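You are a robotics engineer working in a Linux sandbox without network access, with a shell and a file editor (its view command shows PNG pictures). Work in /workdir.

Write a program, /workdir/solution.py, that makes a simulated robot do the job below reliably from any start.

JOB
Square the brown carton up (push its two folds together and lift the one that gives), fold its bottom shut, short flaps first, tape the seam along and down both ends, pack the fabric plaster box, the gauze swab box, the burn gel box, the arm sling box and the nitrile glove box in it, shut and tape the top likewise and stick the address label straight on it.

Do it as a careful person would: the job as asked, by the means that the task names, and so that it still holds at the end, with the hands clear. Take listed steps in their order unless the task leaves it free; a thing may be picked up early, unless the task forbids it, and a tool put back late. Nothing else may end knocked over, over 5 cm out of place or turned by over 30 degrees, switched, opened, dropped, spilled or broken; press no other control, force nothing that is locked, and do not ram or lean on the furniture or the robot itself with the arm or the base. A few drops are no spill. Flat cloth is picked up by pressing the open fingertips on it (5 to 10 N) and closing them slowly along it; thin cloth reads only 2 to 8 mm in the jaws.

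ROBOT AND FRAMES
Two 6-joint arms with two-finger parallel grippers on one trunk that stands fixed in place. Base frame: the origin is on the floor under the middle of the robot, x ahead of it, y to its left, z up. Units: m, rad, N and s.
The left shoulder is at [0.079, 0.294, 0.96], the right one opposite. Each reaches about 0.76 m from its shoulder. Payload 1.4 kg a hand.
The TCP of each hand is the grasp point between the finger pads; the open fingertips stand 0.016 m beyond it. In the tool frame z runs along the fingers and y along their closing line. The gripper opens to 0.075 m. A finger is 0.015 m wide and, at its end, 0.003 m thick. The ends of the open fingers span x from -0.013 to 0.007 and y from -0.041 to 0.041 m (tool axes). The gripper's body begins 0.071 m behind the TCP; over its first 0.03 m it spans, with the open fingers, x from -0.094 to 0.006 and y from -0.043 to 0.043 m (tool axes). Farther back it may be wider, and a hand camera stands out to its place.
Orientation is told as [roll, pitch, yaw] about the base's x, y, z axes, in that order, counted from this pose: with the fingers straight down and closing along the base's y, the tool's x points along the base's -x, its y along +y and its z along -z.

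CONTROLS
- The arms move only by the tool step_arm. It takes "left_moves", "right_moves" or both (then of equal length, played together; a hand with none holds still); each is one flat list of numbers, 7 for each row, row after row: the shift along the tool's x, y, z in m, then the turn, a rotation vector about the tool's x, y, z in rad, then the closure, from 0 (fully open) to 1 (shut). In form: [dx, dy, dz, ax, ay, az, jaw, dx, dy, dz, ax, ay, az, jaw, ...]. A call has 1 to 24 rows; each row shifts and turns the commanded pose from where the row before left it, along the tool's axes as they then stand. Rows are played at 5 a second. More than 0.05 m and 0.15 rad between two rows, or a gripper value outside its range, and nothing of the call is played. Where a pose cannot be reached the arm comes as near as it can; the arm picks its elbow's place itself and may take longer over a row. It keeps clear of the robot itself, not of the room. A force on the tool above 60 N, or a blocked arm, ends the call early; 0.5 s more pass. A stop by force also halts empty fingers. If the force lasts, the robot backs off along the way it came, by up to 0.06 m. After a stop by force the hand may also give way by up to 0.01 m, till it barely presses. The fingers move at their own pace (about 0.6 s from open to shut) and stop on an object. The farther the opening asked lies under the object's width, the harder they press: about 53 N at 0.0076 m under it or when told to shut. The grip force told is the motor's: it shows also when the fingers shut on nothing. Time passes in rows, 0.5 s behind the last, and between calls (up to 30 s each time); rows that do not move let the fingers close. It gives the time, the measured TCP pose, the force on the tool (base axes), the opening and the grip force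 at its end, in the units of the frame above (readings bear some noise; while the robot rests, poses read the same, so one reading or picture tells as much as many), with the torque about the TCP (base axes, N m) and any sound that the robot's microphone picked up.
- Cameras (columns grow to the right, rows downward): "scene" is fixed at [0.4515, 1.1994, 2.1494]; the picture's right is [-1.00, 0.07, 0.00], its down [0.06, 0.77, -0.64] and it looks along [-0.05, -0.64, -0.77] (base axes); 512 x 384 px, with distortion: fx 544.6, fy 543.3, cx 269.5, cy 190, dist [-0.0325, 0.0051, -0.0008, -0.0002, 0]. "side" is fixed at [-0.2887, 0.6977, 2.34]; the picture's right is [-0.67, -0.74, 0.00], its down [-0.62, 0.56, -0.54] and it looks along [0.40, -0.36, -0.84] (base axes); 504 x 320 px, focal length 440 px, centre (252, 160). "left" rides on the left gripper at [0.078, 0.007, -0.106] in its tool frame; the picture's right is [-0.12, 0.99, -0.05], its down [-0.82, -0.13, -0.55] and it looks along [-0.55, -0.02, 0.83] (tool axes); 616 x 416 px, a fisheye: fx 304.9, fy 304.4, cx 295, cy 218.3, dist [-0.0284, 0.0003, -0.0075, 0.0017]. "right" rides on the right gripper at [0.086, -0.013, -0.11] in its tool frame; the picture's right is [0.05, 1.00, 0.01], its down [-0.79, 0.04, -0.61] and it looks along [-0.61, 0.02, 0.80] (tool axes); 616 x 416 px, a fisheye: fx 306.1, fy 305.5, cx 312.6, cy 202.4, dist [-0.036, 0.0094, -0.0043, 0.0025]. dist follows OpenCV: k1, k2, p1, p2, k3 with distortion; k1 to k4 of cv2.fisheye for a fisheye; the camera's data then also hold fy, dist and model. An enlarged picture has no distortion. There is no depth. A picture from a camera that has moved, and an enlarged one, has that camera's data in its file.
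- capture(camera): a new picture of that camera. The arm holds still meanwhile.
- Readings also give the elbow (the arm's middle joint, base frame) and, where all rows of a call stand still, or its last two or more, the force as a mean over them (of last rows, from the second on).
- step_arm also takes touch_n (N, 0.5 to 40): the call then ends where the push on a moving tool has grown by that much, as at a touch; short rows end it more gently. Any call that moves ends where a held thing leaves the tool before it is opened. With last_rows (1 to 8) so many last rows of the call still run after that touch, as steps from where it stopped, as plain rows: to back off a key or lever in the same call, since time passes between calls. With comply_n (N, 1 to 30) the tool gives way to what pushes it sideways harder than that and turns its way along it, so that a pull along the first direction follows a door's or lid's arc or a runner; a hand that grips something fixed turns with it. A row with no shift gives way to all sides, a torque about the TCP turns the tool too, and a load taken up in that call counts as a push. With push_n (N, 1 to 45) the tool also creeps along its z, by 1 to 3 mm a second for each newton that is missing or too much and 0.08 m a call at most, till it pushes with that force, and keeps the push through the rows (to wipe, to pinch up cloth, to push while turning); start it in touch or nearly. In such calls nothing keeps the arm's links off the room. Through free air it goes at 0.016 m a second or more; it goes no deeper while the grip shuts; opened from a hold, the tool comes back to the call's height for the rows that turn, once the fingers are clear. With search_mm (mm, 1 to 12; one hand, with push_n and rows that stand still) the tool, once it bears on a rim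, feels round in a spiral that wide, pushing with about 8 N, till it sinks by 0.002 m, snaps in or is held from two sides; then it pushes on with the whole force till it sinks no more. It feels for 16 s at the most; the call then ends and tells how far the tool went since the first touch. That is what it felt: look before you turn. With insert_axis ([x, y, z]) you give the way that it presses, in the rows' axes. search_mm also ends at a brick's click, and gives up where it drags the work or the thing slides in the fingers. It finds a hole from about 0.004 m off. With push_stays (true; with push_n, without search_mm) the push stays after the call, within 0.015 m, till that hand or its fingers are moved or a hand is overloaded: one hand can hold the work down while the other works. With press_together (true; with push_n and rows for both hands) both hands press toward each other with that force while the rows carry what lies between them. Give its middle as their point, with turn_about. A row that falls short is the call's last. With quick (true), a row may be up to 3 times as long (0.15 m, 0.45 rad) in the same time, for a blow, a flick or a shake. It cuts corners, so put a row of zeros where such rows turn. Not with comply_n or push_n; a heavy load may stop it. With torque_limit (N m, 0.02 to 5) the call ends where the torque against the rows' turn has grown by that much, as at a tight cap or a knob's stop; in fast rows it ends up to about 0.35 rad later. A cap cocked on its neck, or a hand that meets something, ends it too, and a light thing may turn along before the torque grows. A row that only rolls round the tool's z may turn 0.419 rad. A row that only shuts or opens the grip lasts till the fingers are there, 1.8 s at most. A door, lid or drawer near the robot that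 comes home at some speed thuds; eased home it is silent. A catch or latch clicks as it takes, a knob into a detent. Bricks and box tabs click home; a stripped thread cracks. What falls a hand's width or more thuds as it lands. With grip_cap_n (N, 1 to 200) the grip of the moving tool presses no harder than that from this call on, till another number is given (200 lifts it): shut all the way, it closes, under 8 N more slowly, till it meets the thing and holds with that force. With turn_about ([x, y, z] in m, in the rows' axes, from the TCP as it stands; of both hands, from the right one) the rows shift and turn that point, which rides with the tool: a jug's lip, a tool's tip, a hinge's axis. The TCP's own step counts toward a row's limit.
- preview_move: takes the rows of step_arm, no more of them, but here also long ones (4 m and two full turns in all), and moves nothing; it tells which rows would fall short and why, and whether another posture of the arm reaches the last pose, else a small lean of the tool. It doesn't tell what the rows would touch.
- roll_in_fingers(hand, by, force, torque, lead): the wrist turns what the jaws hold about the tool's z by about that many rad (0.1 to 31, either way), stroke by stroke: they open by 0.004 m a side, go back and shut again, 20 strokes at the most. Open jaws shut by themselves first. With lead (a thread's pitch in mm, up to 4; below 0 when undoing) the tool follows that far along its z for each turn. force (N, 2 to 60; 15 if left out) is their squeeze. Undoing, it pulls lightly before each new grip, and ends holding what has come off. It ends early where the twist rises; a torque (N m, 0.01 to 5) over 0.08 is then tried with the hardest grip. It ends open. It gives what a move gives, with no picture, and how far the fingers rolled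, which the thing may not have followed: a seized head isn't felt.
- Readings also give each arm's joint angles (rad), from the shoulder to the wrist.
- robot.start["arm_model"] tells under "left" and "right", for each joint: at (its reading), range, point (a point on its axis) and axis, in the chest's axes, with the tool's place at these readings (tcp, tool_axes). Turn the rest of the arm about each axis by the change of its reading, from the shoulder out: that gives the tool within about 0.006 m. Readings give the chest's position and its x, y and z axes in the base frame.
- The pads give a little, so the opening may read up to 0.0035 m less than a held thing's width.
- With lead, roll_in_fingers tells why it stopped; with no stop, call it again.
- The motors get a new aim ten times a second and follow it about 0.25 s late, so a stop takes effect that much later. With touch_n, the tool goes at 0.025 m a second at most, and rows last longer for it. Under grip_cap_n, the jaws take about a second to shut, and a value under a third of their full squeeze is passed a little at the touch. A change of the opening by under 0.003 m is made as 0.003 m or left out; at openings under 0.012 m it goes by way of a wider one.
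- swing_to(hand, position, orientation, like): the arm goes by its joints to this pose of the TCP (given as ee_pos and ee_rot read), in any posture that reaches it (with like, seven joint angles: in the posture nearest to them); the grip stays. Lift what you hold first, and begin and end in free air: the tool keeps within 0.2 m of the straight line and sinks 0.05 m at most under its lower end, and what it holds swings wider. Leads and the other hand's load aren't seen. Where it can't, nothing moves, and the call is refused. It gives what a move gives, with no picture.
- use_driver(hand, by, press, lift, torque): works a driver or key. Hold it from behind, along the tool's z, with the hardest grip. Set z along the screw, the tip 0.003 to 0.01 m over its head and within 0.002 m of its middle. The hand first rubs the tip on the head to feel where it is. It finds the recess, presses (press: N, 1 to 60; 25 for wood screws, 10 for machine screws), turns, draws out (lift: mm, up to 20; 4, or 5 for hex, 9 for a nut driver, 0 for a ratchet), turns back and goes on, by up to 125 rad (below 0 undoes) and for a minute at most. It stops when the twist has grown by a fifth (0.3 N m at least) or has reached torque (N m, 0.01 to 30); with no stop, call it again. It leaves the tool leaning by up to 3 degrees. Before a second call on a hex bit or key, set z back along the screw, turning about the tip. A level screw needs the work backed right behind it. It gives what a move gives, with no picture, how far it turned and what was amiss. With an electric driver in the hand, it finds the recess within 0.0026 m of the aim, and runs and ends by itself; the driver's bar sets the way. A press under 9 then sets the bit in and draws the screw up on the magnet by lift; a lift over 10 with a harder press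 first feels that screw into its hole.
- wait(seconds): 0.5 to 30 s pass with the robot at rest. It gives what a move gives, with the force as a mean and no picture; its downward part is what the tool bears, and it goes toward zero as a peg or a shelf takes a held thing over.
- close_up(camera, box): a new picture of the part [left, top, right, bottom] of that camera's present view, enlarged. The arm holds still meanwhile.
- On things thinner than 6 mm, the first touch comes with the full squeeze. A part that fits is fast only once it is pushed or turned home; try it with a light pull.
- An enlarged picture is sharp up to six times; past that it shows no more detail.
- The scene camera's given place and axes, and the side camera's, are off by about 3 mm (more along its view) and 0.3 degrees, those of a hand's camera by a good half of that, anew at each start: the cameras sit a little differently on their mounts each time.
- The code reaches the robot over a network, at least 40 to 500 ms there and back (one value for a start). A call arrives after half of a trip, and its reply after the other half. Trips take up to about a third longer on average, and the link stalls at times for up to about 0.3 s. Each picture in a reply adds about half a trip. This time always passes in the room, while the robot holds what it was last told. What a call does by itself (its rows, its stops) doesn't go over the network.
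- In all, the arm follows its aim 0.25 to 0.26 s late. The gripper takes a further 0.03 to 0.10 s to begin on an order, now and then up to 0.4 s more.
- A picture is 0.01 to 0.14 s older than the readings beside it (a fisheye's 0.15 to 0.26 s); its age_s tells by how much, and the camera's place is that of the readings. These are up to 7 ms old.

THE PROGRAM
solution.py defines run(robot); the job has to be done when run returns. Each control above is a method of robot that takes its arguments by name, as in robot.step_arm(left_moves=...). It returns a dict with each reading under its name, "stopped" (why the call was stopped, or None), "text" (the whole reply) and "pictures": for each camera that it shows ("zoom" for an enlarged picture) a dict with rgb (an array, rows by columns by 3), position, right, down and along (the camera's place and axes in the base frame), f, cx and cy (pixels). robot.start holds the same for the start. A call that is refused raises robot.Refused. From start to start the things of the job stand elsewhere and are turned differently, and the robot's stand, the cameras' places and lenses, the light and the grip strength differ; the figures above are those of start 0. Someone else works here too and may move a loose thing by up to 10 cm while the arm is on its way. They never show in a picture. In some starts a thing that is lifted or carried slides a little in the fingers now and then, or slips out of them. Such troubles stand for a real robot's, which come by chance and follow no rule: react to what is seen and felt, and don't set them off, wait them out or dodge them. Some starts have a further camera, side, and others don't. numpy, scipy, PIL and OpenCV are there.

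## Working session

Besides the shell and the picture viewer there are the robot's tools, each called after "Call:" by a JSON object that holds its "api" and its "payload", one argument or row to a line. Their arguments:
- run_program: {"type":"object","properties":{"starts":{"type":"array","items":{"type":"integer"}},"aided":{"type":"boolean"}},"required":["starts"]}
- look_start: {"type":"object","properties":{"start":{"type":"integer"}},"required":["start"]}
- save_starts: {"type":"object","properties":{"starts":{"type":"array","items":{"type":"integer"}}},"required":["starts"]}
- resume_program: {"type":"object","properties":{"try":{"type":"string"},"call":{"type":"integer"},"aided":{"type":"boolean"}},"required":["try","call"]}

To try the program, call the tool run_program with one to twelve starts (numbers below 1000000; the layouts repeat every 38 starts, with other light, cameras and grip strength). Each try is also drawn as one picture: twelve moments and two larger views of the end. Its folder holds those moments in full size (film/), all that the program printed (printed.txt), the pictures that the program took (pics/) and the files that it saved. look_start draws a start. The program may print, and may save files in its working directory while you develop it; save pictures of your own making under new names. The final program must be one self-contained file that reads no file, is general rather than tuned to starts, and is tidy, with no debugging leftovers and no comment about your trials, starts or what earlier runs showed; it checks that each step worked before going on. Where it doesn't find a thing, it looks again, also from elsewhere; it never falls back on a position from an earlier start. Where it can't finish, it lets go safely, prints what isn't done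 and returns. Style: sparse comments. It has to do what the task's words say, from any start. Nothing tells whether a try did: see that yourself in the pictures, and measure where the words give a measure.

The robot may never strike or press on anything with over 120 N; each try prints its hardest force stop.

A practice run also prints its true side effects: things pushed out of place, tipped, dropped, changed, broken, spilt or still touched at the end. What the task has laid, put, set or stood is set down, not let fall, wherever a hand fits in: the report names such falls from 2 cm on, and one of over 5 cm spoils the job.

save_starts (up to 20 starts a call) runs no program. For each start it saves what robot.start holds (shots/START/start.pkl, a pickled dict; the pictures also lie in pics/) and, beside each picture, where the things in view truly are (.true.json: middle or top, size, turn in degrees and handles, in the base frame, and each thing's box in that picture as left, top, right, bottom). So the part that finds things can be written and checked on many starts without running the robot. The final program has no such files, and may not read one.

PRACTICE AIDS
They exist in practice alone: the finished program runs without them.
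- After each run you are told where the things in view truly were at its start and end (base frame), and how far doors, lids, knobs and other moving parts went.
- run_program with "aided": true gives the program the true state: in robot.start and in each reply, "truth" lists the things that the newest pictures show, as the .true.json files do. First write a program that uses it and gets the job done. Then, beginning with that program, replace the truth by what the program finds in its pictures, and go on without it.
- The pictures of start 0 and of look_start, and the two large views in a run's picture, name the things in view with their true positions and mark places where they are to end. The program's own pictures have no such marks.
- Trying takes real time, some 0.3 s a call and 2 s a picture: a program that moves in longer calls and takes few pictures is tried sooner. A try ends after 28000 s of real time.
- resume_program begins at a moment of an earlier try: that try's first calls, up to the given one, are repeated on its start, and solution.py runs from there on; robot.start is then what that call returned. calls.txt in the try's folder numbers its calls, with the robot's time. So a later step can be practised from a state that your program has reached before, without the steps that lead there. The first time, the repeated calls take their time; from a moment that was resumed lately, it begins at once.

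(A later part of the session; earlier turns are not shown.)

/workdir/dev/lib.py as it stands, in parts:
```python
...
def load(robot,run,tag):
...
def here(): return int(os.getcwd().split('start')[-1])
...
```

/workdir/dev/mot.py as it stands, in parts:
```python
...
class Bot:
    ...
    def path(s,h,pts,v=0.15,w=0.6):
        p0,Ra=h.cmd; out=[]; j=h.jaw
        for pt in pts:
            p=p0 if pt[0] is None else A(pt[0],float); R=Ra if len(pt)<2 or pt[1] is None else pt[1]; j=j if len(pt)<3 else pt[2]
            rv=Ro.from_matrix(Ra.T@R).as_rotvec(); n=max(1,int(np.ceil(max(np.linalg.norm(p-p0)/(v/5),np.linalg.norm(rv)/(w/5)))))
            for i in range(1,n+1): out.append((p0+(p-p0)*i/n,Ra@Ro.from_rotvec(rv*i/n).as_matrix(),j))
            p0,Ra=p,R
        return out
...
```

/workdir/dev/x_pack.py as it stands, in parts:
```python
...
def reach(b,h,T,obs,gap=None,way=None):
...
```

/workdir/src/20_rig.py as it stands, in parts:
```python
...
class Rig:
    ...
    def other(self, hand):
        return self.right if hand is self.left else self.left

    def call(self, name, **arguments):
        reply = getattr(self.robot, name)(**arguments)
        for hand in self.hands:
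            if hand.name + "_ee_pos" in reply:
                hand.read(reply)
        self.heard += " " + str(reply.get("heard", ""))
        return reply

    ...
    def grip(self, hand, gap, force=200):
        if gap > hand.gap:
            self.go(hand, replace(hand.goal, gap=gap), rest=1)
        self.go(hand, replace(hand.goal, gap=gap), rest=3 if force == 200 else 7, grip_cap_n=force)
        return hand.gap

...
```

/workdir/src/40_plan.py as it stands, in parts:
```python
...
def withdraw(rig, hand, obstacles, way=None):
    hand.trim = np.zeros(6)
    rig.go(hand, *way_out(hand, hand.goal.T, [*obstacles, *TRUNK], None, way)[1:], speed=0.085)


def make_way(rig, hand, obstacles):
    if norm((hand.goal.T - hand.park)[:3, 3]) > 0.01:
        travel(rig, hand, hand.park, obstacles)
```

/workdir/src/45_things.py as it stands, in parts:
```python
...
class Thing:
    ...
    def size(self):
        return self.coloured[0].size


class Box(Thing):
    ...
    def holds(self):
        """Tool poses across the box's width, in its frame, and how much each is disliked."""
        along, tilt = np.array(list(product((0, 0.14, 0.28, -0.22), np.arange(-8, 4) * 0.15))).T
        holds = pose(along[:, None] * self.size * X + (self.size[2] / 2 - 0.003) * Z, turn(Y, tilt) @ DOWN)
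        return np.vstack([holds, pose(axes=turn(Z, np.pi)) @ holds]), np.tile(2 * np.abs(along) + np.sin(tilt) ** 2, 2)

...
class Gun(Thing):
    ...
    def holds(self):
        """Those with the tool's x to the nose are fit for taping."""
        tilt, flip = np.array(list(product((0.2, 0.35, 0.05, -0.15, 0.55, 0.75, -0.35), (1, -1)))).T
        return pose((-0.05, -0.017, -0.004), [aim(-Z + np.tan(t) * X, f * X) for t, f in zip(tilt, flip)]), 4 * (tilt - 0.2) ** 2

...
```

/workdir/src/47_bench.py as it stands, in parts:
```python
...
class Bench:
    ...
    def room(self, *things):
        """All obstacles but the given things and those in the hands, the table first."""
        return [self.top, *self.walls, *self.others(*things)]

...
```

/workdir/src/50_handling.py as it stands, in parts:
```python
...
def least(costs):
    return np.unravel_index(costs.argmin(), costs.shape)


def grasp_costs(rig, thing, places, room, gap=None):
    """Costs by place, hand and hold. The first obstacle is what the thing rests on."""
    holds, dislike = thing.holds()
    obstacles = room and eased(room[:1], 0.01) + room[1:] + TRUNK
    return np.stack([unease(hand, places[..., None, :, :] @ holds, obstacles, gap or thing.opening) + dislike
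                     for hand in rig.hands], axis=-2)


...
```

```bash
cd /workdir
cat /tmp/dry_all.txt | cut -c1-200 | grep -v " OK"; wc -l < /tmp/dry_all.txt; sort -k3 -n /tmp/mem.txt | grep Mem | tail -1; grep load /tmp/mem.txt | sed -n 20p; head -12 runs/112_start77/log.txt | cut -c1-170; dev/who 112_start77 70 79; grep -E "crack|nitrile|sling|arm sli" runs/112_start78/log.txt | cut -c1-140; grep -h "take:45" runs/112_*/who.txt | sed 's/.*\] g\([0-9.]*\) .*/\1/' | tr '\n' ' '
```

```text
12 38,-6,45 40,-8,60 41,-14,25 43,-17,40 30,-37,-75 FAIL turn the carton over: the right arm finds no free way @travel:155<hover:176<stand_up:183<stand:219 328 90s
16 43,3,40 43,3,65 43,2,45 44,-6,45 37,-30,-75 FAIL stand the carton up: the right arm finds no free way @travel:155<hover:176<stand_up:183<stand:219 56 56s
27
Mem:            3984        2372        1159          13         691        1612
 00:05:25 up 13:18,  0 users,  load average: 3.20, 4.93, 3.04
layout 46,-6,35 46,-6,55 48,-9,25 46,-11,45 39,-50,45
== 0 make room call 66 t=67 real 352 cpu 66
71 SEE burn ge confirm:177<take:42 leri 70/64 d 1,-2,0/0 ERR [-5 -1 -1]/0 tilt0
77 SOUND crack
77 TROUBLE the burn gel box was not gripped take:47<relay:116<passes:89<put_aside:139<passes:89<make_room:111<persist:28
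88 SEE carton review:201 scsi 53/99 d 0,1,0/0 sh=2 fb=5 lb=-4 rb=4 ft=3 lt=-2
94 SEE burn ge seek:167<passes:89 scri 46/42 d 0,0,0/-1 ERR [-3 -1 -1]/-1 tilt0
104 SEE burn ge confirm:177<take:42 leri 54/52 d -5,1,0/1 ERR [-8  0 -1]/0 tilt0
109 TROUBLE the burn gel box was not gripped take:47<relay:116<passes:89<put_aside:139<passes:89<make_room:111<persist:28
120 SEE carton review:201 scsi 54/99 d 0,0,0/0 sh=2 fb=6 lb=-4 rb=4 ft=4 lt=-3
126 SEE burn ge seek:167<passes:89 scri 44/43 d 1,-1,0/-2 ERR [-4 -1 -1]/-1 tilt0
136 SEE burn ge confirm:177<take:42 leri 56/52 d -5,1,0/1 ERR [-9  0 -1]/0 tilt0
72 travel:149 l[372 136 804] g75.0 F[-0. -0.1 0.9] e[0 0 -1]
73 reach:181 l[370 138 754] g75.0 F[0.2 0. -0.1] e[2 -1 1]
74 reach:182 l[370 138 753] g75.0 F[-0.1 -0. 0.9] e[2 -2 2]
75 reach:182 l[373 137 755] g75.0 F[-0. 0.3 -1. ] e[-1 0 0]
76 take:44 l[373 136 755] g36.9 F[0.1 0.2 -0.7] e[-1 0 0]
77 take:45 crack l[372 136 755] g24.0 F[-0.2 -0. 0.4] e[0 1 0]
79 passes:89 l[373 136 755] g24.0 F[0.1 0.3 -1.4] e[0 0 0] r[181 -502 1015] g75.0 F[-0. -0. -0.7] e[1 0 2]
70 SEE arm sli confirm:177<take:42 siri 54/56 d -7,0,0/0 ERR [-12  -1  -7]/0 tilt0
80 SEE arm sli see_held:193<lay:71 sirile 67/46 d 0,1,-6/0 ERR [-8  0 -3]/0 tilt1
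547 SEE arm sli confirm:177<take:42 sile 61/36 d 5,-3,0/-3 ERR [-7  0 -6]/-2 tilt0
557 TROUBLE the arm sling box has slipped out of the fingers see_held:192<lay:71<bring:158<pack_one:55<persist:28
573 SEE arm sli seek:167<passes:89 scsi 67/78 d -1,-1,0/0 ERR [-8 -1 -4]/0 tilt0
584 SEE arm sli confirm:177<take:42 sile 62/48 d 0,2,0/-3 ERR [-8  1 -4]/-2 tilt0
594 SEE arm sli see_held:193<lay:71 siri 68/29 d 0,-1,-5/2 ERR [-5  1 -6]/0 tilt10
612 SEE nitrile confirm:177<take:42 scle 73/75 d 0,0,0/0 ERR [-7  1 -3]/0 tilt0
617 SOUND crack
623 MISS nitrile see_held:193<lay:71 sirile 41/25 d -3,1,3/-1 ERR [-8  1  0]/-1 tilt0
641 SEE nitrile confirm:177<take:42 rile 56/69 d -1,6,0/1 ERR [-7  3 -3]/0 tilt0
650 SEE nitrile see_held:193<lay:71 ri 66/43 d 0,1,-3/0 ERR [ -2  -2 -10]/-1 tilt2
45.6 47.2 21.6 21.6 45.6 47.6 32.4 49.6 49.6 51.6 51.2 22.0 22.0 24.0 23.4 23.1 48.8 31.8 48.1 21.8 21.8 32.2 48.5 48.5 42.2 42.5 52.2 52.5 45.5 45.1 21.8 21.8 21.8 50.5 48.8 52.8 21.8 21.8 46.9 48.8 52.8 33.0 33.0 50.5 49.7 22.0 22.0 22.0 43.9 49.7 31.0 31.0 45.7 45.7 47.5 47.5 22.0 22.0 21.8 45.6 49.1 32.4 21.8 21.8 21.8 21.8 50.2 48.3 21.8 21.8 21.8 
```

```bash
cd /workdir && cat > solution.py <<'EOF'
import os,sys
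for k in ("OMP_NUM_THREADS","OPENBLAS_NUM_THREADS"): os.environ[k]="1"
sys.path.insert(0,"/workdir/dev")
from main import *
def run(robot):
    b,w,lay=load(robot,'112_start%d'%here(),'0')
    for i,box in enumerate(w.boxes):
        c=grasp_costs(b,box,box.T,w.room(box))
        if c.min()>100: continue
        k=least(c); h,hold=b.hands[k[0]],box.holds()[0][k[1]]
        make_way(b,b.other(h),w.room()); reach(b,h,box.T@hold,w.room(),box.opening); b.heard=''
        def jaw(gaps,cap=200):
            r=b.call('step_arm',**{h.name+'_moves':[x for g in gaps for x in (0,0,0,0,0,0,1-g/.075)]},grip_cap_n=cap)
            return r[h.name+'_finger_force']
        out=''; g=box.size[1]
        for cap in ((200,7),(7,200))[i%2]:
            out+=' c%d:'%cap; weak=0
            for _ in range(36):
                f=jaw([g+.0032,g],cap); out+='%x'%min(15,round(f))
                if 'crack' in b.heard: break
                if f<1.5: g-=.0004; out+='-'
            if 'crack' in b.heard: out+=' CRACK'; break
        print(box.name[:6],round(box.size[1]*1e3,1),b.T[box.name]['size'][1],out,round(g*1e3,1))
        b.grip(h,box.opening); withdraw(b,h,w.room())
EOF
cd /tmp && python3 /workdir/solution.py
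```

```text
(no output)
```

Call:
{"api": "resume_program", "payload": {
  "try": "112_start77",
  "call": 66,
  "aided": false
}}

```text
start 77: the program ran to its end; ended at 219 s after 87 calls; force stops 0; side effects: rc plasters broken; rc swabs broken; rc burn gel broken; rc gloves broken; picture: runs/113_start77/film.png
truly, at the start (base frame, m): brown carton middle [0.449, -0.013, 0.733], turned -83.0 degrees; fabric plaster box middle [0.444, -0.491, 0.743], turned -47.0 degrees; brown carton inside top [0.405, -0.018, 0.809], turned -83.0 degrees; gauze swab box middle [0.507, 0.26, 0.749], turned -18.0 degrees; burn gel box middle [0.377, 0.138, 0.745], turned -113.0 degrees; arm sling box middle [0.62, -0.474, 0.745], turned 102.0 degrees; nitrile glove box middle [0.371, 0.323, 0.746], turned -136.0 degrees; address label middle [0.621, 0.225, 0.806], turned -75.0 degrees; red tape gun middle [0.537, -0.319, 0.76], turned -4.0 degrees; brown carton right bottom flap middle [0.386, -0.207, 0.735], turned to -0.0 degrees (shut 90.0, open 0.0); brown carton back bottom flap middle [0.378, -0.172, 0.742], turned to 0.0 degrees (shut 90.0, open 0.0); brown carton right wall middle [0.471, -0.197, 0.735], turned to 2.0 degrees (shut 90.0, open 0.0); brown carton back wall middle [0.466, -0.162, 0.742], turned to 178.0 degrees (shut 90.0, open 0.0)
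truly, at the end (base frame, m): brown carton middle [0.449, -0.013, 0.733], turned -83.0 degrees; fabric plaster box middle [0.445, -0.49, 0.743], turned -48.0 degrees; brown carton inside top [0.405, -0.018, 0.809], turned -83.0 degrees; gauze swab box middle [0.508, 0.261, 0.749], turned -18.0 degrees; burn gel box middle [0.376, 0.138, 0.745], turned -113.0 degrees; arm sling box middle [0.62, -0.474, 0.745], turned 102.0 degrees; nitrile glove box middle [0.37, 0.324, 0.746], turned -135.0 degrees; address label middle [0.621, 0.225, 0.806], turned -75.0 degrees; label feeder middle [0.655, 0.234, 0.768], turned -75.0 degrees; brown carton left top flap middle [0.529, 0.031, 0.739], turned to 0.0 degrees (shut 90.0, open 0.0); brown carton left wall middle [0.445, 0.022, 0.739], turned to 2.0 degrees (shut 90.0, open 0.0); brown carton front top flap middle [0.537, -0.003, 0.733], turned to 0.0 degrees (shut 90.0, open 0.0); brown carton left bottom flap middle [0.361, 0.012, 0.739], turned to 0.0 degrees (shut 90.0, open 0.0); brown carton front bottom flap middle [0.361, -0.024, 0.733], turned to 0.0 degrees (shut 90.0, open 0.0); carton leaflet middle [0.761, -0.06, 0.864], turned -87.0 degrees; brown carton back top flap middle [0.555, -0.152, 0.742], turned to 0.0 degrees (shut 90.0, open 0.0)
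truly, parts that move: brown carton right bottom flap turns from 90 (shut) to 0 (open) degrees: -0 at the start, -0 to -0 on the way, -0 at the end; brown carton back bottom flap turns from 90 (shut) to 0 (open) degrees: 0 at the start, 0 to 0 on the way, 0 at the end; brown carton right wall turns from 90 (shut) to 0 (open) degrees: 2 at the start, 2 to 2 on the way, 2 at the end; brown carton back wall turns from 90 (shut) to 0 (open) degrees: 178 at the start, 178 to 178 on the way, 178 at the end; brown carton left bottom flap turns from 90 (shut) to 0 (open) degrees: 0 at the start, 0 to 0 on the way, 0 at the end; brown carton left wall turns from 90 (shut) to 0 (open) degrees: 2 at the start, 2 to 2 on the way, 2 at the end; brown carton left top flap turns from 90 (shut) to 0 (open) degrees: 0 at the start, 0 to 0 on the way, 0 at the end; brown carton front bottom flap turns from 90 (shut) to 0 (open) degrees: 0 at the start, 0 to 0 on the way, 0 at the end
nitril 44.5 0.045  c200:70-3f CRACK 44.1
burn g 32.3 0.032  c200:1-1-30-221-490-31-4b0-b320 CRACK 29.5
fabric 46.1 0.047  c7:692221-6443a290-99443f CRACK 45.3
gauze  51.5 0.051  c200:0-1-1-81-0-0-0-0-1-0 CRACK 47.9
```

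```bash
cd /workdir && cat > solution.py <<'EOF'
import os,sys
for k in ("OMP_NUM_THREADS","OPENBLAS_NUM_THREADS"): os.environ[k]="1"
sys.path.insert(0,"/workdir/dev")
from main import *
def run(robot):
    b,w,lay=load(robot,'112_start%d'%here(),'0'); box=w.gun
    k=least(grasp_costs(b,box,box.T,w.room(box))); h,hold=b.hands[k[0]],box.holds()[0][k[1]]
    make_way(b,b.other(h),w.room()); reach(b,h,box.T@hold,w.room(),box.opening)
    def jaw(gaps,cap=200,e=0):
        r=b.call('step_arm',**{h.name+'_moves':[x for i,g in enumerate(gaps) for x in (0,0,e*(-1)**i,0,0,0,1-g/75)]},grip_cap_n=cap)
        return r[h.name+'_finger_force']
    g=21.2
    def test(name,fn,n=12): print(name,*['%d'%round(fn()) for _ in range(n)])
    test('big',lambda:(jaw([g+12]*2),jaw([g]*3))[1])
    test('big1',lambda:(jaw([g+12]*2),jaw([g]))[1])
    for d in (2,3,4.5,6): test('step%g'%d,lambda:(jaw([g+14]*2+[g+d]*3),jaw([g]*3))[1])
    test('big moving',lambda:(jaw([g+12]*2),jaw([g]*4,200,.0005))[1])
    test('ramp moving',lambda:(jaw([g+6]*3),jaw(np.linspace(g+5.25,g,8),200,.0005))[1])
    test('ramp',lambda:(jaw([g+6]*3),jaw(np.linspace(g+5.25,g,8),200))[1])
    test('cap7 big',lambda:(jaw([g+12]*2),jaw([g]*5,7))[1])
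    test('cap7 10.5',lambda:(jaw([g+10.5]*2),jaw([g]*5,7))[1])
    jaw([g+12]*2); jaw([g+2]*3); print('small',*['%.1f:%d'%(x,round(jaw([g+x]*2))) for x in np.arange(1.6,-1.7,-.4)])
    print('hold',*['%d'%round(jaw([g-1.6]*4,200,.0005)) for _ in range(5)])
    for cap in (1,3): print('shut cap',cap,*['%d'%round((jaw([g+14]*2,cap),jaw([g+20]*2+[g+3+x]*3),jaw([0],cap,.0005*(-1)**i))[2]) for i,x in enumerate(np.arange(0,6,.25))])
    b.grip(h,box.opening); withdraw(b,h,w.room())
EOF
cd /tmp && python3 /workdir/solution.py
```

```text
(no output)
```

Call:
{"api": "resume_program", "payload": {
  "try": "112_start77",
  "call": 66,
  "aided": false
}}

```text
start 77: the program ran to its end; ended at 806 s after 430 calls; force stops 0; side effects: none; picture: runs/114_start77/film.png
truly, at the start (base frame, m): brown carton middle [0.449, -0.013, 0.733], turned -83.0 degrees; fabric plaster box middle [0.444, -0.491, 0.743], turned -47.0 degrees; brown carton inside top [0.405, -0.018, 0.809], turned -83.0 degrees; gauze swab box middle [0.507, 0.26, 0.749], turned -18.0 degrees; burn gel box middle [0.377, 0.138, 0.745], turned -113.0 degrees; arm sling box middle [0.62, -0.474, 0.745], turned 102.0 degrees; nitrile glove box middle [0.371, 0.323, 0.746], turned -136.0 degrees; address label middle [0.621, 0.225, 0.806], turned -75.0 degrees; red tape gun middle [0.537, -0.319, 0.76], turned -4.0 degrees; brown carton right bottom flap middle [0.386, -0.207, 0.735], turned to -0.0 degrees (shut 90.0, open 0.0); brown carton back bottom flap middle [0.378, -0.172, 0.742], turned to 0.0 degrees (shut 90.0, open 0.0); brown carton right wall middle [0.471, -0.197, 0.735], turned to 2.0 degrees (shut 90.0, open 0.0); brown carton back wall middle [0.466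, -0.162, 0.742], turned to 178.0 degrees (shut 90.0, open 0.0)
truly, at the end (base frame, m): brown carton middle [0.449, -0.013, 0.733], turned -83.0 degrees; fabric plaster box middle [0.444, -0.491, 0.743], turned -47.0 degrees; brown carton inside top [0.405, -0.018, 0.809], turned -83.0 degrees; gauze swab box middle [0.507, 0.26, 0.749], turned -18.0 degrees; burn gel box middle [0.377, 0.138, 0.745], turned -113.0 degrees; arm sling box middle [0.62, -0.474, 0.745], turned 102.0 degrees; nitrile glove box middle [0.371, 0.323, 0.746], turned -136.0 degrees; address label middle [0.621, 0.225, 0.806], turned -75.0 degrees; red tape gun middle [0.54, -0.318, 0.76], turned -5.0 degrees; brown carton right wall middle [0.471, -0.197, 0.735], turned to 2.0 degrees (shut 90.0, open 0.0); brown carton right bottom flap middle [0.386, -0.207, 0.735], turned to -0.0 degrees (shut 90.0, open 0.0); brown carton back wall middle [0.467, -0.162, 0.742], turned to 178.0 degrees (shut 90.0, open 0.0); brown carton back bottom flap middle [0.378, -0.172, 0.742], turned to 0.0 degrees (shut 90.0, open 0.0); brown carton back top flap middle [0.555, -0.151, 0.742], turned to 0.0 degrees (shut 90.0, open 0.0); brown carton front bottom flap middle [0.361, -0.024, 0.733], turned to 0.0 degrees (shut 90.0, open 0.0); brown carton front top flap middle [0.537, -0.003, 0.733], turned to 0.0 degrees (shut 90.0, open 0.0)
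truly, parts that move: brown carton right bottom flap turns from 90 (shut) to 0 (open) degrees: -0 at the start, -0 to -0 on the way, -0 at the end; brown carton back bottom flap turns from 90 (shut) to 0 (open) degrees: 0 at the start, 0 to 0 on the way, 0 at the end; brown carton right wall turns from 90 (shut) to 0 (open) degrees: 2 at the start, 2 to 2 on the way, 2 at the end; brown carton back wall turns from 90 (shut) to 0 (open) degrees: 178 at the start, 178 to 178 on the way, 178 at the end; brown carton back top flap turns from 90 (shut) to 0 (open) degrees: 0 at the start, 0 to 0 on the way, 0 at the end; brown carton front bottom flap turns from 90 (shut) to 0 (open) degrees: 0 at the start, 0 to 0 on the way, 0 at the end; brown carton front top flap turns from 90 (shut) to 0 (open) degrees: 0 at the start, 0 to 0 on the way, 0 at the end; brown carton left wall turns from 90 (shut) to 0 (open) degrees: 2 at the start, 2 to 2 on the way, 2 at the end
big 6 6 6 6 6 6 6 5 6 6 6 6
big1 6 6 6 6 6 5 6 6 5 6 6 6
step2 0 0 0 0 0 0 0 0 0 0 0 0
step3 6 6 6 6 6 6 5 5 6 6 6 6
step4.5 6 6 6 5 5 6 6 6 6 5 6 6
step6 6 5 6 6 6 6 5 6 5 6 6 6
big moving 6 5 6 6 6 6 6 6 6 5 5 6
ramp moving 6 7 6 6 6 6 6 5 6 6 6 6
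ramp 6 6 6 6 6 5 6 6 6 6 6 5
cap7 big 11 11 12 11 11 12 12 11 11 11 12 11
cap7 10.5 6 6 6 6 8 6 11 6 6 6 11 6
small 1.6:0 1.2:0 0.8:0 0.4:0 0.0:0 -0.4:11 -0.8:17 -1.2:22 -1.6:22
hold 23 23 23 23 23
shut cap 1 5 6 23 5 5 6 6 5 5 6 6 5 6 6 23 6 23 6 6 6 6 6 5 5
shut cap 3 6 6 6 6 6 6 6 6 6 6 6 6 6 6 6 6 6 5 6 6 23 6 5 6
```

```bash
cd /workdir
cat > solution.py <<'EOF'
import os,sys
for k in ("OMP_NUM_THREADS","OPENBLAS_NUM_THREADS"): os.environ[k]="1"
sys.path.insert(0,"/workdir/dev")
from main import *
def run(robot):
    b,w,lay=load(robot,'112_start%d'%here(),'0')
    for i,box in enumerate(w.boxes):
        c=grasp_costs(b,box,box.T,w.room(box))
        if c.min()>100: continue
        k=least(c); h,hold=b.hands[k[0]],box.holds()[0][k[1]]
        make_way(b,b.other(h),w.room()); reach(b,h,box.T@hold,w.room(),box.opening); b.heard=''
        def jaw(gaps,cap=200):
            r=b.call('step_arm',**{h.name+'_moves':[x for g in gaps for x in (0,0,0,0,0,0,1-g/75)]},grip_cap_n=cap)
            return r[h.name+'_finger_force']
        out=[]; g=box.size[1]*1e3-1.8
        for _ in range(20):
            jaw([g+7.5]*2); f=jaw([g]*6,3); out.append('%d/%.1f'%(round(f),h.gap*1e3-g))
            if 'crack' in b.heard: out.append('CRACK'); break
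            jaw([g+14]*2,3)
        print(box.name[:6],*out)
        b.grip(h,box.opening); withdraw(b,h,w.room())
EOF
cd /tmp && python3 /workdir/solution.py
```

```text
(no output)
```

Call:
{"api": "resume_program", "payload": {
  "try": "112_start77",
  "call": 66,
  "aided": false
}}

```text
start 77: the program ran to its end; ended at 199 s after 72 calls; force stops 0; side effects: rc plasters broken; rc swabs broken; rc burn gel broken; rc gloves broken; picture: runs/115_start77/film.png
truly, at the start (base frame, m): brown carton middle [0.449, -0.013, 0.733], turned -83.0 degrees; fabric plaster box middle [0.444, -0.491, 0.743], turned -47.0 degrees; brown carton inside top [0.405, -0.018, 0.809], turned -83.0 degrees; gauze swab box middle [0.507, 0.26, 0.749], turned -18.0 degrees; burn gel box middle [0.377, 0.138, 0.745], turned -113.0 degrees; arm sling box middle [0.62, -0.474, 0.745], turned 102.0 degrees; nitrile glove box middle [0.371, 0.323, 0.746], turned -136.0 degrees; address label middle [0.621, 0.225, 0.806], turned -75.0 degrees; red tape gun middle [0.537, -0.319, 0.76], turned -4.0 degrees; brown carton right bottom flap middle [0.386, -0.207, 0.735], turned to -0.0 degrees (shut 90.0, open 0.0); brown carton back bottom flap middle [0.378, -0.172, 0.742], turned to 0.0 degrees (shut 90.0, open 0.0); brown carton right wall middle [0.471, -0.197, 0.735], turned to 2.0 degrees (shut 90.0, open 0.0); brown carton back wall middle [0.466, -0.162, 0.742], turned to 178.0 degrees (shut 90.0, open 0.0)
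truly, at the end (base frame, m): brown carton middle [0.449, -0.013, 0.733], turned -83.0 degrees; fabric plaster box middle [0.445, -0.49, 0.743], turned -48.0 degrees; brown carton inside top [0.405, -0.018, 0.809], turned -83.0 degrees; gauze swab box middle [0.507, 0.262, 0.749], turned -18.0 degrees; burn gel box middle [0.375, 0.139, 0.745], turned -113.0 degrees; arm sling box middle [0.62, -0.474, 0.745], turned 102.0 degrees; nitrile glove box middle [0.371, 0.323, 0.746], turned -135.0 degrees; address label middle [0.621, 0.225, 0.806], turned -75.0 degrees; label feeder middle [0.655, 0.234, 0.768], turned -75.0 degrees; brown carton left top flap middle [0.529, 0.031, 0.739], turned to 0.0 degrees (shut 90.0, open 0.0); brown carton left wall middle [0.445, 0.022, 0.739], turned to 2.0 degrees (shut 90.0, open 0.0); brown carton front top flap middle [0.537, -0.003, 0.733], turned to 0.0 degrees (shut 90.0, open 0.0); brown carton left bottom flap middle [0.361, 0.012, 0.739], turned to 0.0 degrees (shut 90.0, open 0.0); brown carton front bottom flap middle [0.361, -0.024, 0.733], turned to 0.0 degrees (shut 90.0, open 0.0); carton leaflet middle [0.761, -0.06, 0.864], turned -87.0 degrees; brown carton back top flap middle [0.555, -0.152, 0.742], turned to 0.0 degrees (shut 90.0, open 0.0)
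truly, parts that move: brown carton right bottom flap turns from 90 (shut) to 0 (open) degrees: -0 at the start, -0 to -0 on the way, -0 at the end; brown carton back bottom flap turns from 90 (shut) to 0 (open) degrees: 0 at the start, 0 to 0 on the way, 0 at the end; brown carton right wall turns from 90 (shut) to 0 (open) degrees: 2 at the start, 2 to 2 on the way, 2 at the end; brown carton back wall turns from 90 (shut) to 0 (open) degrees: 178 at the start, 178 to 178 on the way, 178 at the end; brown carton left wall turns from 90 (shut) to 0 (open) degrees: 2 at the start, 2 to 2 on the way, 2 at the end; brown carton left bottom flap turns from 90 (shut) to 0 (open) degrees: 0 at the start, 0 to 0 on the way, 0 at the end; brown carton left top flap turns from 90 (shut) to 0 (open) degrees: 0 at the start, 0 to 0 on the way, 0 at the end; brown carton front bottom flap turns from 90 (shut) to 0 (open) degrees: 0 at the start, 0 to 0 on the way, 0 at the end
nitril 6/1.4 7/1.7 6/1.7 3/2.0 4/1.7 0/-0.1 CRACK
burn g 0/0.4 CRACK
fabric 6/1.9 3/2.5 4/2.2 1/0.7 2/0.4 0/-0.5 CRACK
gauze  0/-0.2 CRACK
```

```bash
cd /workdir
cat > solution.py <<'EOF'
import os,sys
for k in ("OMP_NUM_THREADS","OPENBLAS_NUM_THREADS"): os.environ[k]="1"
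sys.path.insert(0,"/workdir/dev")
from main import *
def run(robot):
    b,w,lay=load(robot,'112_start%d'%here(),'0'); D=[]; R=np.random.default_rng(0)
    print([k for k in robot.preview_move(left_moves=[0]*7)][:8],[k for k in robot.close_up(camera='scene',box=[0,0,20,20])][:8])
    for i,box in enumerate(w.boxes):
        c=grasp_costs(b,box,box.T,w.room(box))
        if c.min()>100: continue
        k=least(c); h,hold=b.hands[k[0]],box.holds()[0][k[1]]
        make_way(b,b.other(h),w.room()); reach(b,h,box.T@hold,w.room(),box.opening); b.heard=''
        def jaw(gaps,cap=200,e=0): return b.call('step_arm',**{h.name+'_moves':[x for g in gaps for x in (0,0,e,0,0,0,1-g/75)]},grip_cap_n=cap)
        g=box.size[1]*1e3
        for n in range(12):
            ph=(n*1.25)%3; cap=(5,1)[i%2]
            jaw([g+6+ph]*3); L=[jaw([0],cap,.0003*(-1)**n)]
            for _ in range(5): L.append(b.call('wait',seconds=.5))
            D.append((box.name[:6],cap,round(ph,2),[(r['t'],r[h.name+'_gripper_width']*1e3-g,r[h.name+'_finger_force'],r.get('heard')) for r in L]))
            if 'crack' in b.heard: break
            jaw([g+16]*2,cap)
        b.grip(h,box.opening); withdraw(b,h,w.room())
    pickle.dump(D,open('D.pkl','wb'))
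    for n,cap,ph,L in D: print(n[:3],cap,ph,*['%.1f/%d%s'%(x,round(f),'!'*bool(s)) for t,x,f,s in L[:4]+L[-1:]])
EOF
cd /tmp && python3 /workdir/solution.py
```

```text
(no output)
```

Call:
{"api": "resume_program", "payload": {
  "try": "112_start77",
  "call": 66,
  "aided": false
}}

```text
start 77: the program ran to its end; ended at 458 s after 277 calls; force stops 0; side effects: rc plasters broken; rc swabs broken; rc burn gel broken; picture: runs/116_start77/film.png
truly, at the start (base frame, m): brown carton middle [0.449, -0.013, 0.733], turned -83.0 degrees; fabric plaster box middle [0.444, -0.491, 0.743], turned -47.0 degrees; brown carton inside top [0.405, -0.018, 0.809], turned -83.0 degrees; gauze swab box middle [0.507, 0.26, 0.749], turned -18.0 degrees; burn gel box middle [0.377, 0.138, 0.745], turned -113.0 degrees; arm sling box middle [0.62, -0.474, 0.745], turned 102.0 degrees; nitrile glove box middle [0.371, 0.323, 0.746], turned -136.0 degrees; address label middle [0.621, 0.225, 0.806], turned -75.0 degrees; red tape gun middle [0.537, -0.319, 0.76], turned -4.0 degrees; brown carton right bottom flap middle [0.386, -0.207, 0.735], turned to -0.0 degrees (shut 90.0, open 0.0); brown carton back bottom flap middle [0.378, -0.172, 0.742], turned to 0.0 degrees (shut 90.0, open 0.0); brown carton right wall middle [0.471, -0.197, 0.735], turned to 2.0 degrees (shut 90.0, open 0.0); brown carton back wall middle [0.466, -0.162, 0.742], turned to 178.0 degrees (shut 90.0, open 0.0)
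truly, at the end (base frame, m): fabric plaster box middle [0.446, -0.49, 0.743], turned -48.0 degrees; brown carton inside top [0.405, -0.018, 0.809], turned -83.0 degrees; gauze swab box middle [0.506, 0.259, 0.749], turned -19.0 degrees; burn gel box middle [0.377, 0.138, 0.745], turned -114.0 degrees; arm sling box middle [0.62, -0.474, 0.745], turned 102.0 degrees; nitrile glove box middle [0.368, 0.325, 0.746], turned -135.0 degrees; address label middle [0.621, 0.225, 0.806], turned -75.0 degrees; label feeder middle [0.655, 0.234, 0.768], turned -75.0 degrees; brown carton left top flap middle [0.529, 0.031, 0.739], turned to 0.0 degrees (shut 90.0, open 0.0); brown carton left wall middle [0.445, 0.022, 0.739], turned to 2.0 degrees (shut 90.0, open 0.0); brown carton front top flap middle [0.537, -0.003, 0.733], turned to 0.0 degrees (shut 90.0, open 0.0); brown carton left bottom flap middle [0.361, 0.012, 0.739], turned to 0.0 degrees (shut 90.0, open 0.0); brown carton front bottom flap middle [0.361, -0.024, 0.733], turned to 0.0 degrees (shut 90.0, open 0.0); carton leaflet middle [0.761, -0.06, 0.864], turned -87.0 degrees; brown carton back top flap middle [0.555, -0.152, 0.742], turned to 0.0 degrees (shut 90.0, open 0.0); brown carton back wall middle [0.466, -0.162, 0.742], turned to 178.0 degrees (shut 90.0, open 0.0)
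truly, parts that move: brown carton right bottom flap turns from 90 (shut) to 0 (open) degrees: -0 at the start, -0 to -0 on the way, -0 at the end; brown carton back bottom flap turns from 90 (shut) to 0 (open) degrees: 0 at the start, 0 to 0 on the way, 0 at the end; brown carton right wall turns from 90 (shut) to 0 (open) degrees: 2 at the start, 2 to 2 on the way, 2 at the end; brown carton back wall turns from 90 (shut) to 0 (open) degrees: 178 at the start, 178 to 178 on the way, 178 at the end; brown carton left wall turns from 90 (shut) to 0 (open) degrees: 2 at the start, 2 to 2 on the way, 2 at the end; brown carton left bottom flap turns from 90 (shut) to 0 (open) degrees: 0 at the start, 0 to 0 on the way, 0 at the end; brown carton left top flap turns from 90 (shut) to 0 (open) degrees: 0 at the start, 0 to 0 on the way, 0 at the end; brown carton front bottom flap turns from 90 (shut) to 0 (open) degrees: 0 at the start, 0 to 0 on the way, 0 at the end
['stopped', 'text', 'every row is in reach', 'pictures'] ['stopped', 'text', '15.66 times; it has an f, cx and cy of its own', 'pictures']
nit 5 0.0 -1.0/8 -1.0/7 -1.0/7 -1.0/8 -1.0/7
nit 5 1.25 -1.6/7 -1.6/8 -1.6/8 -1.6/8 -1.6/7
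nit 5 2.5 -1.9/7 -1.9/8 -1.9/8 -1.9/8 -1.9/8
nit 5 0.75 -1.9/6 -1.9/6 -1.9/6 -1.9/6 -1.9/6
nit 5 2.0 -2.2/8 -2.2/8 -2.2/8 -2.2/8 -2.2/8
nit 5 0.25 -2.5/8 -2.5/8 -2.5/8 -2.5/9 -2.5/8
nit 5 1.5 -2.2/3 -2.2/3 -2.2/3 -2.2/3 -2.2/3
nit 5 2.75 -2.5/8 -2.5/8 -2.5/8 -2.5/8 -2.5/8
nit 5 1.0 -3.1/8 -3.1/8 -3.1/8 -3.1/8 -3.1/9
nit 5 2.25 -2.8/7 -2.8/7 -2.8/6 -2.8/7 -2.8/7
nit 5 0.5 -2.8/6 -2.8/6 -2.8/6 -2.8/6 -2.8/6
nit 5 1.75 -2.5/5 -2.5/5 -2.5/4 -2.5/6 -2.5/4
bur 5 0.0 -0.8/4 -0.8/4 -0.8/4 -0.8/4 -0.8/4
bur 5 1.25 -0.8/5 -0.8/5 -0.8/5 -0.8/5 -0.8/5
bur 5 2.5 -0.8/6 -0.8/6 -0.8/5 -0.8/6 -0.8/5
bur 5 0.75 -1.4/8 -1.4/9 -1.4/9 -1.4/9 -1.4/9
bur 5 2.0 -1.1/6 -1.1/7 -1.1/6 -1.1/6 -1.1/6
bur 5 0.25 -6.2/18! -7.1/5 -7.1/6 -7.1/6 -7.1/5
fab 1 0.0 -3.8/15! -7.7/2 -7.4/4 -7.4/4 -7.4/4
gau 5 0.0 -2.9/7 -2.9/8 -2.9/6 -2.9/7 -2.9/7
gau 5 1.25 -2.3/3 -2.3/3 -2.3/4 -2.3/3 -2.3/3
gau 5 2.5 -2.3/4 -2.3/4 -2.3/4 -2.3/4 -2.3/4
gau 5 0.75 -3.2/7 -3.2/7 -3.2/7 -3.2/7 -3.2/7
gau 5 2.0 -3.2/6 -3.2/6 -3.2/7 -3.2/7 -3.2/6
gau 5 0.25 -3.2/6 -3.2/5 -3.2/6 -3.2/6 -3.2/6
gau 5 1.5 -3.5/7 -3.5/8 -3.5/8 -3.5/8 -3.5/7
gau 5 2.75 -3.2/3 -3.2/4 -3.2/3 -3.2/3 -3.2/3
gau 5 1.0 -3.8/8 -3.8/8 -3.8/8 -3.8/8 -3.8/8
gau 5 2.25 -4.4/8 -4.4/8 -4.4/9 -4.4/8 -4.4/8
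gau 5 0.5 -4.4/6 -4.4/6 -4.4/6 -4.4/7 -4.4/7
gau 5 1.75 -9.8/12! -13.7/19 -14.3/6 -14.3/7 -14.3/6
```

```bash
cd /workdir && ls && wc -l src/* && cat dev/build.sh && cat /tmp/dry_all.txt | tail -50
```

```text
dev
old6
old7
pics
runs
shots
solution.py
src
start0
view
   244 src/00_base.py
   110 src/10_space.py
   292 src/20_rig.py
   133 src/30_calib.py
   153 src/35_fit.py
   192 src/40_plan.py
    55 src/42_survey.py
   215 src/45_things.py
   213 src/47_bench.py
   196 src/50_handling.py
   122 src/55_square.py
   226 src/60_carton.py
   159 src/65_flaps.py
   201 src/70_tape.py
    56 src/75_pack.py
    86 src/80_label.py
   149 src/85_layout.py
    49 src/90_run.py
  2851 total
#!/bin/sh
cd /workdir; cat src/[0-9]*.py | grep -v 'if DEBUG' > solution.py; python3 -m py_compile solution.py; wc solution.py
0  OK 721 232s
1  OK 678 267s
2  OK 642 111s
3  OK 643 98s
4  OK 666 111s
5  OK 673 114s limit r take:52 J4 -0.04
6  OK 619 98s
7  OK 601 91s
8  OK 714 133s
9  OK 640 133s
10  OK 656 82s
11  OK 668 88s
12 38,-6,45 40,-8,60 41,-14,25 43,-17,40 30,-37,-75 FAIL turn the carton over: the right arm finds no free way @travel:155<hover:176<stand_up:183<stand:219 328 90s
13  OK 661 72s
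14  OK 637 75s
15  OK 683 71s
16 43,3,40 43,3,65 43,2,45 44,-6,45 37,-30,-75 FAIL stand the carton up: the right arm finds no free way @travel:155<hover:176<stand_up:183<stand:219 56 56s
17  OK 631 94s
18  OK 693 92s
19  OK 653 102s
20  OK 680 98s
21  OK 648 121s limit r take:52 J4 -0.03
22  OK 645 81s
23  OK 669 80s
24  OK 692 77s
25  OK 631 113s
26  OK 738 136s
27  OK 677 99s
28  OK 621 76s
29 44,5,40 46,5,65 49,-5,40 49,-5,55 44,-30,-60 FAIL pack the boxes: the gauze swab box cannot be taken as needed @fetch:152<bring:157<pack_one:55 471 67s
30  OK 613 77s
31  OK 667 80s
32  OK 641 86s
33  OK 605 73s
34  OK 715 89s limit r take:52 J4 -0.04
35  OK 758 89s limit r take:52 J4 -0.03
36  OK 628 67s
37  OK 700 103s
```

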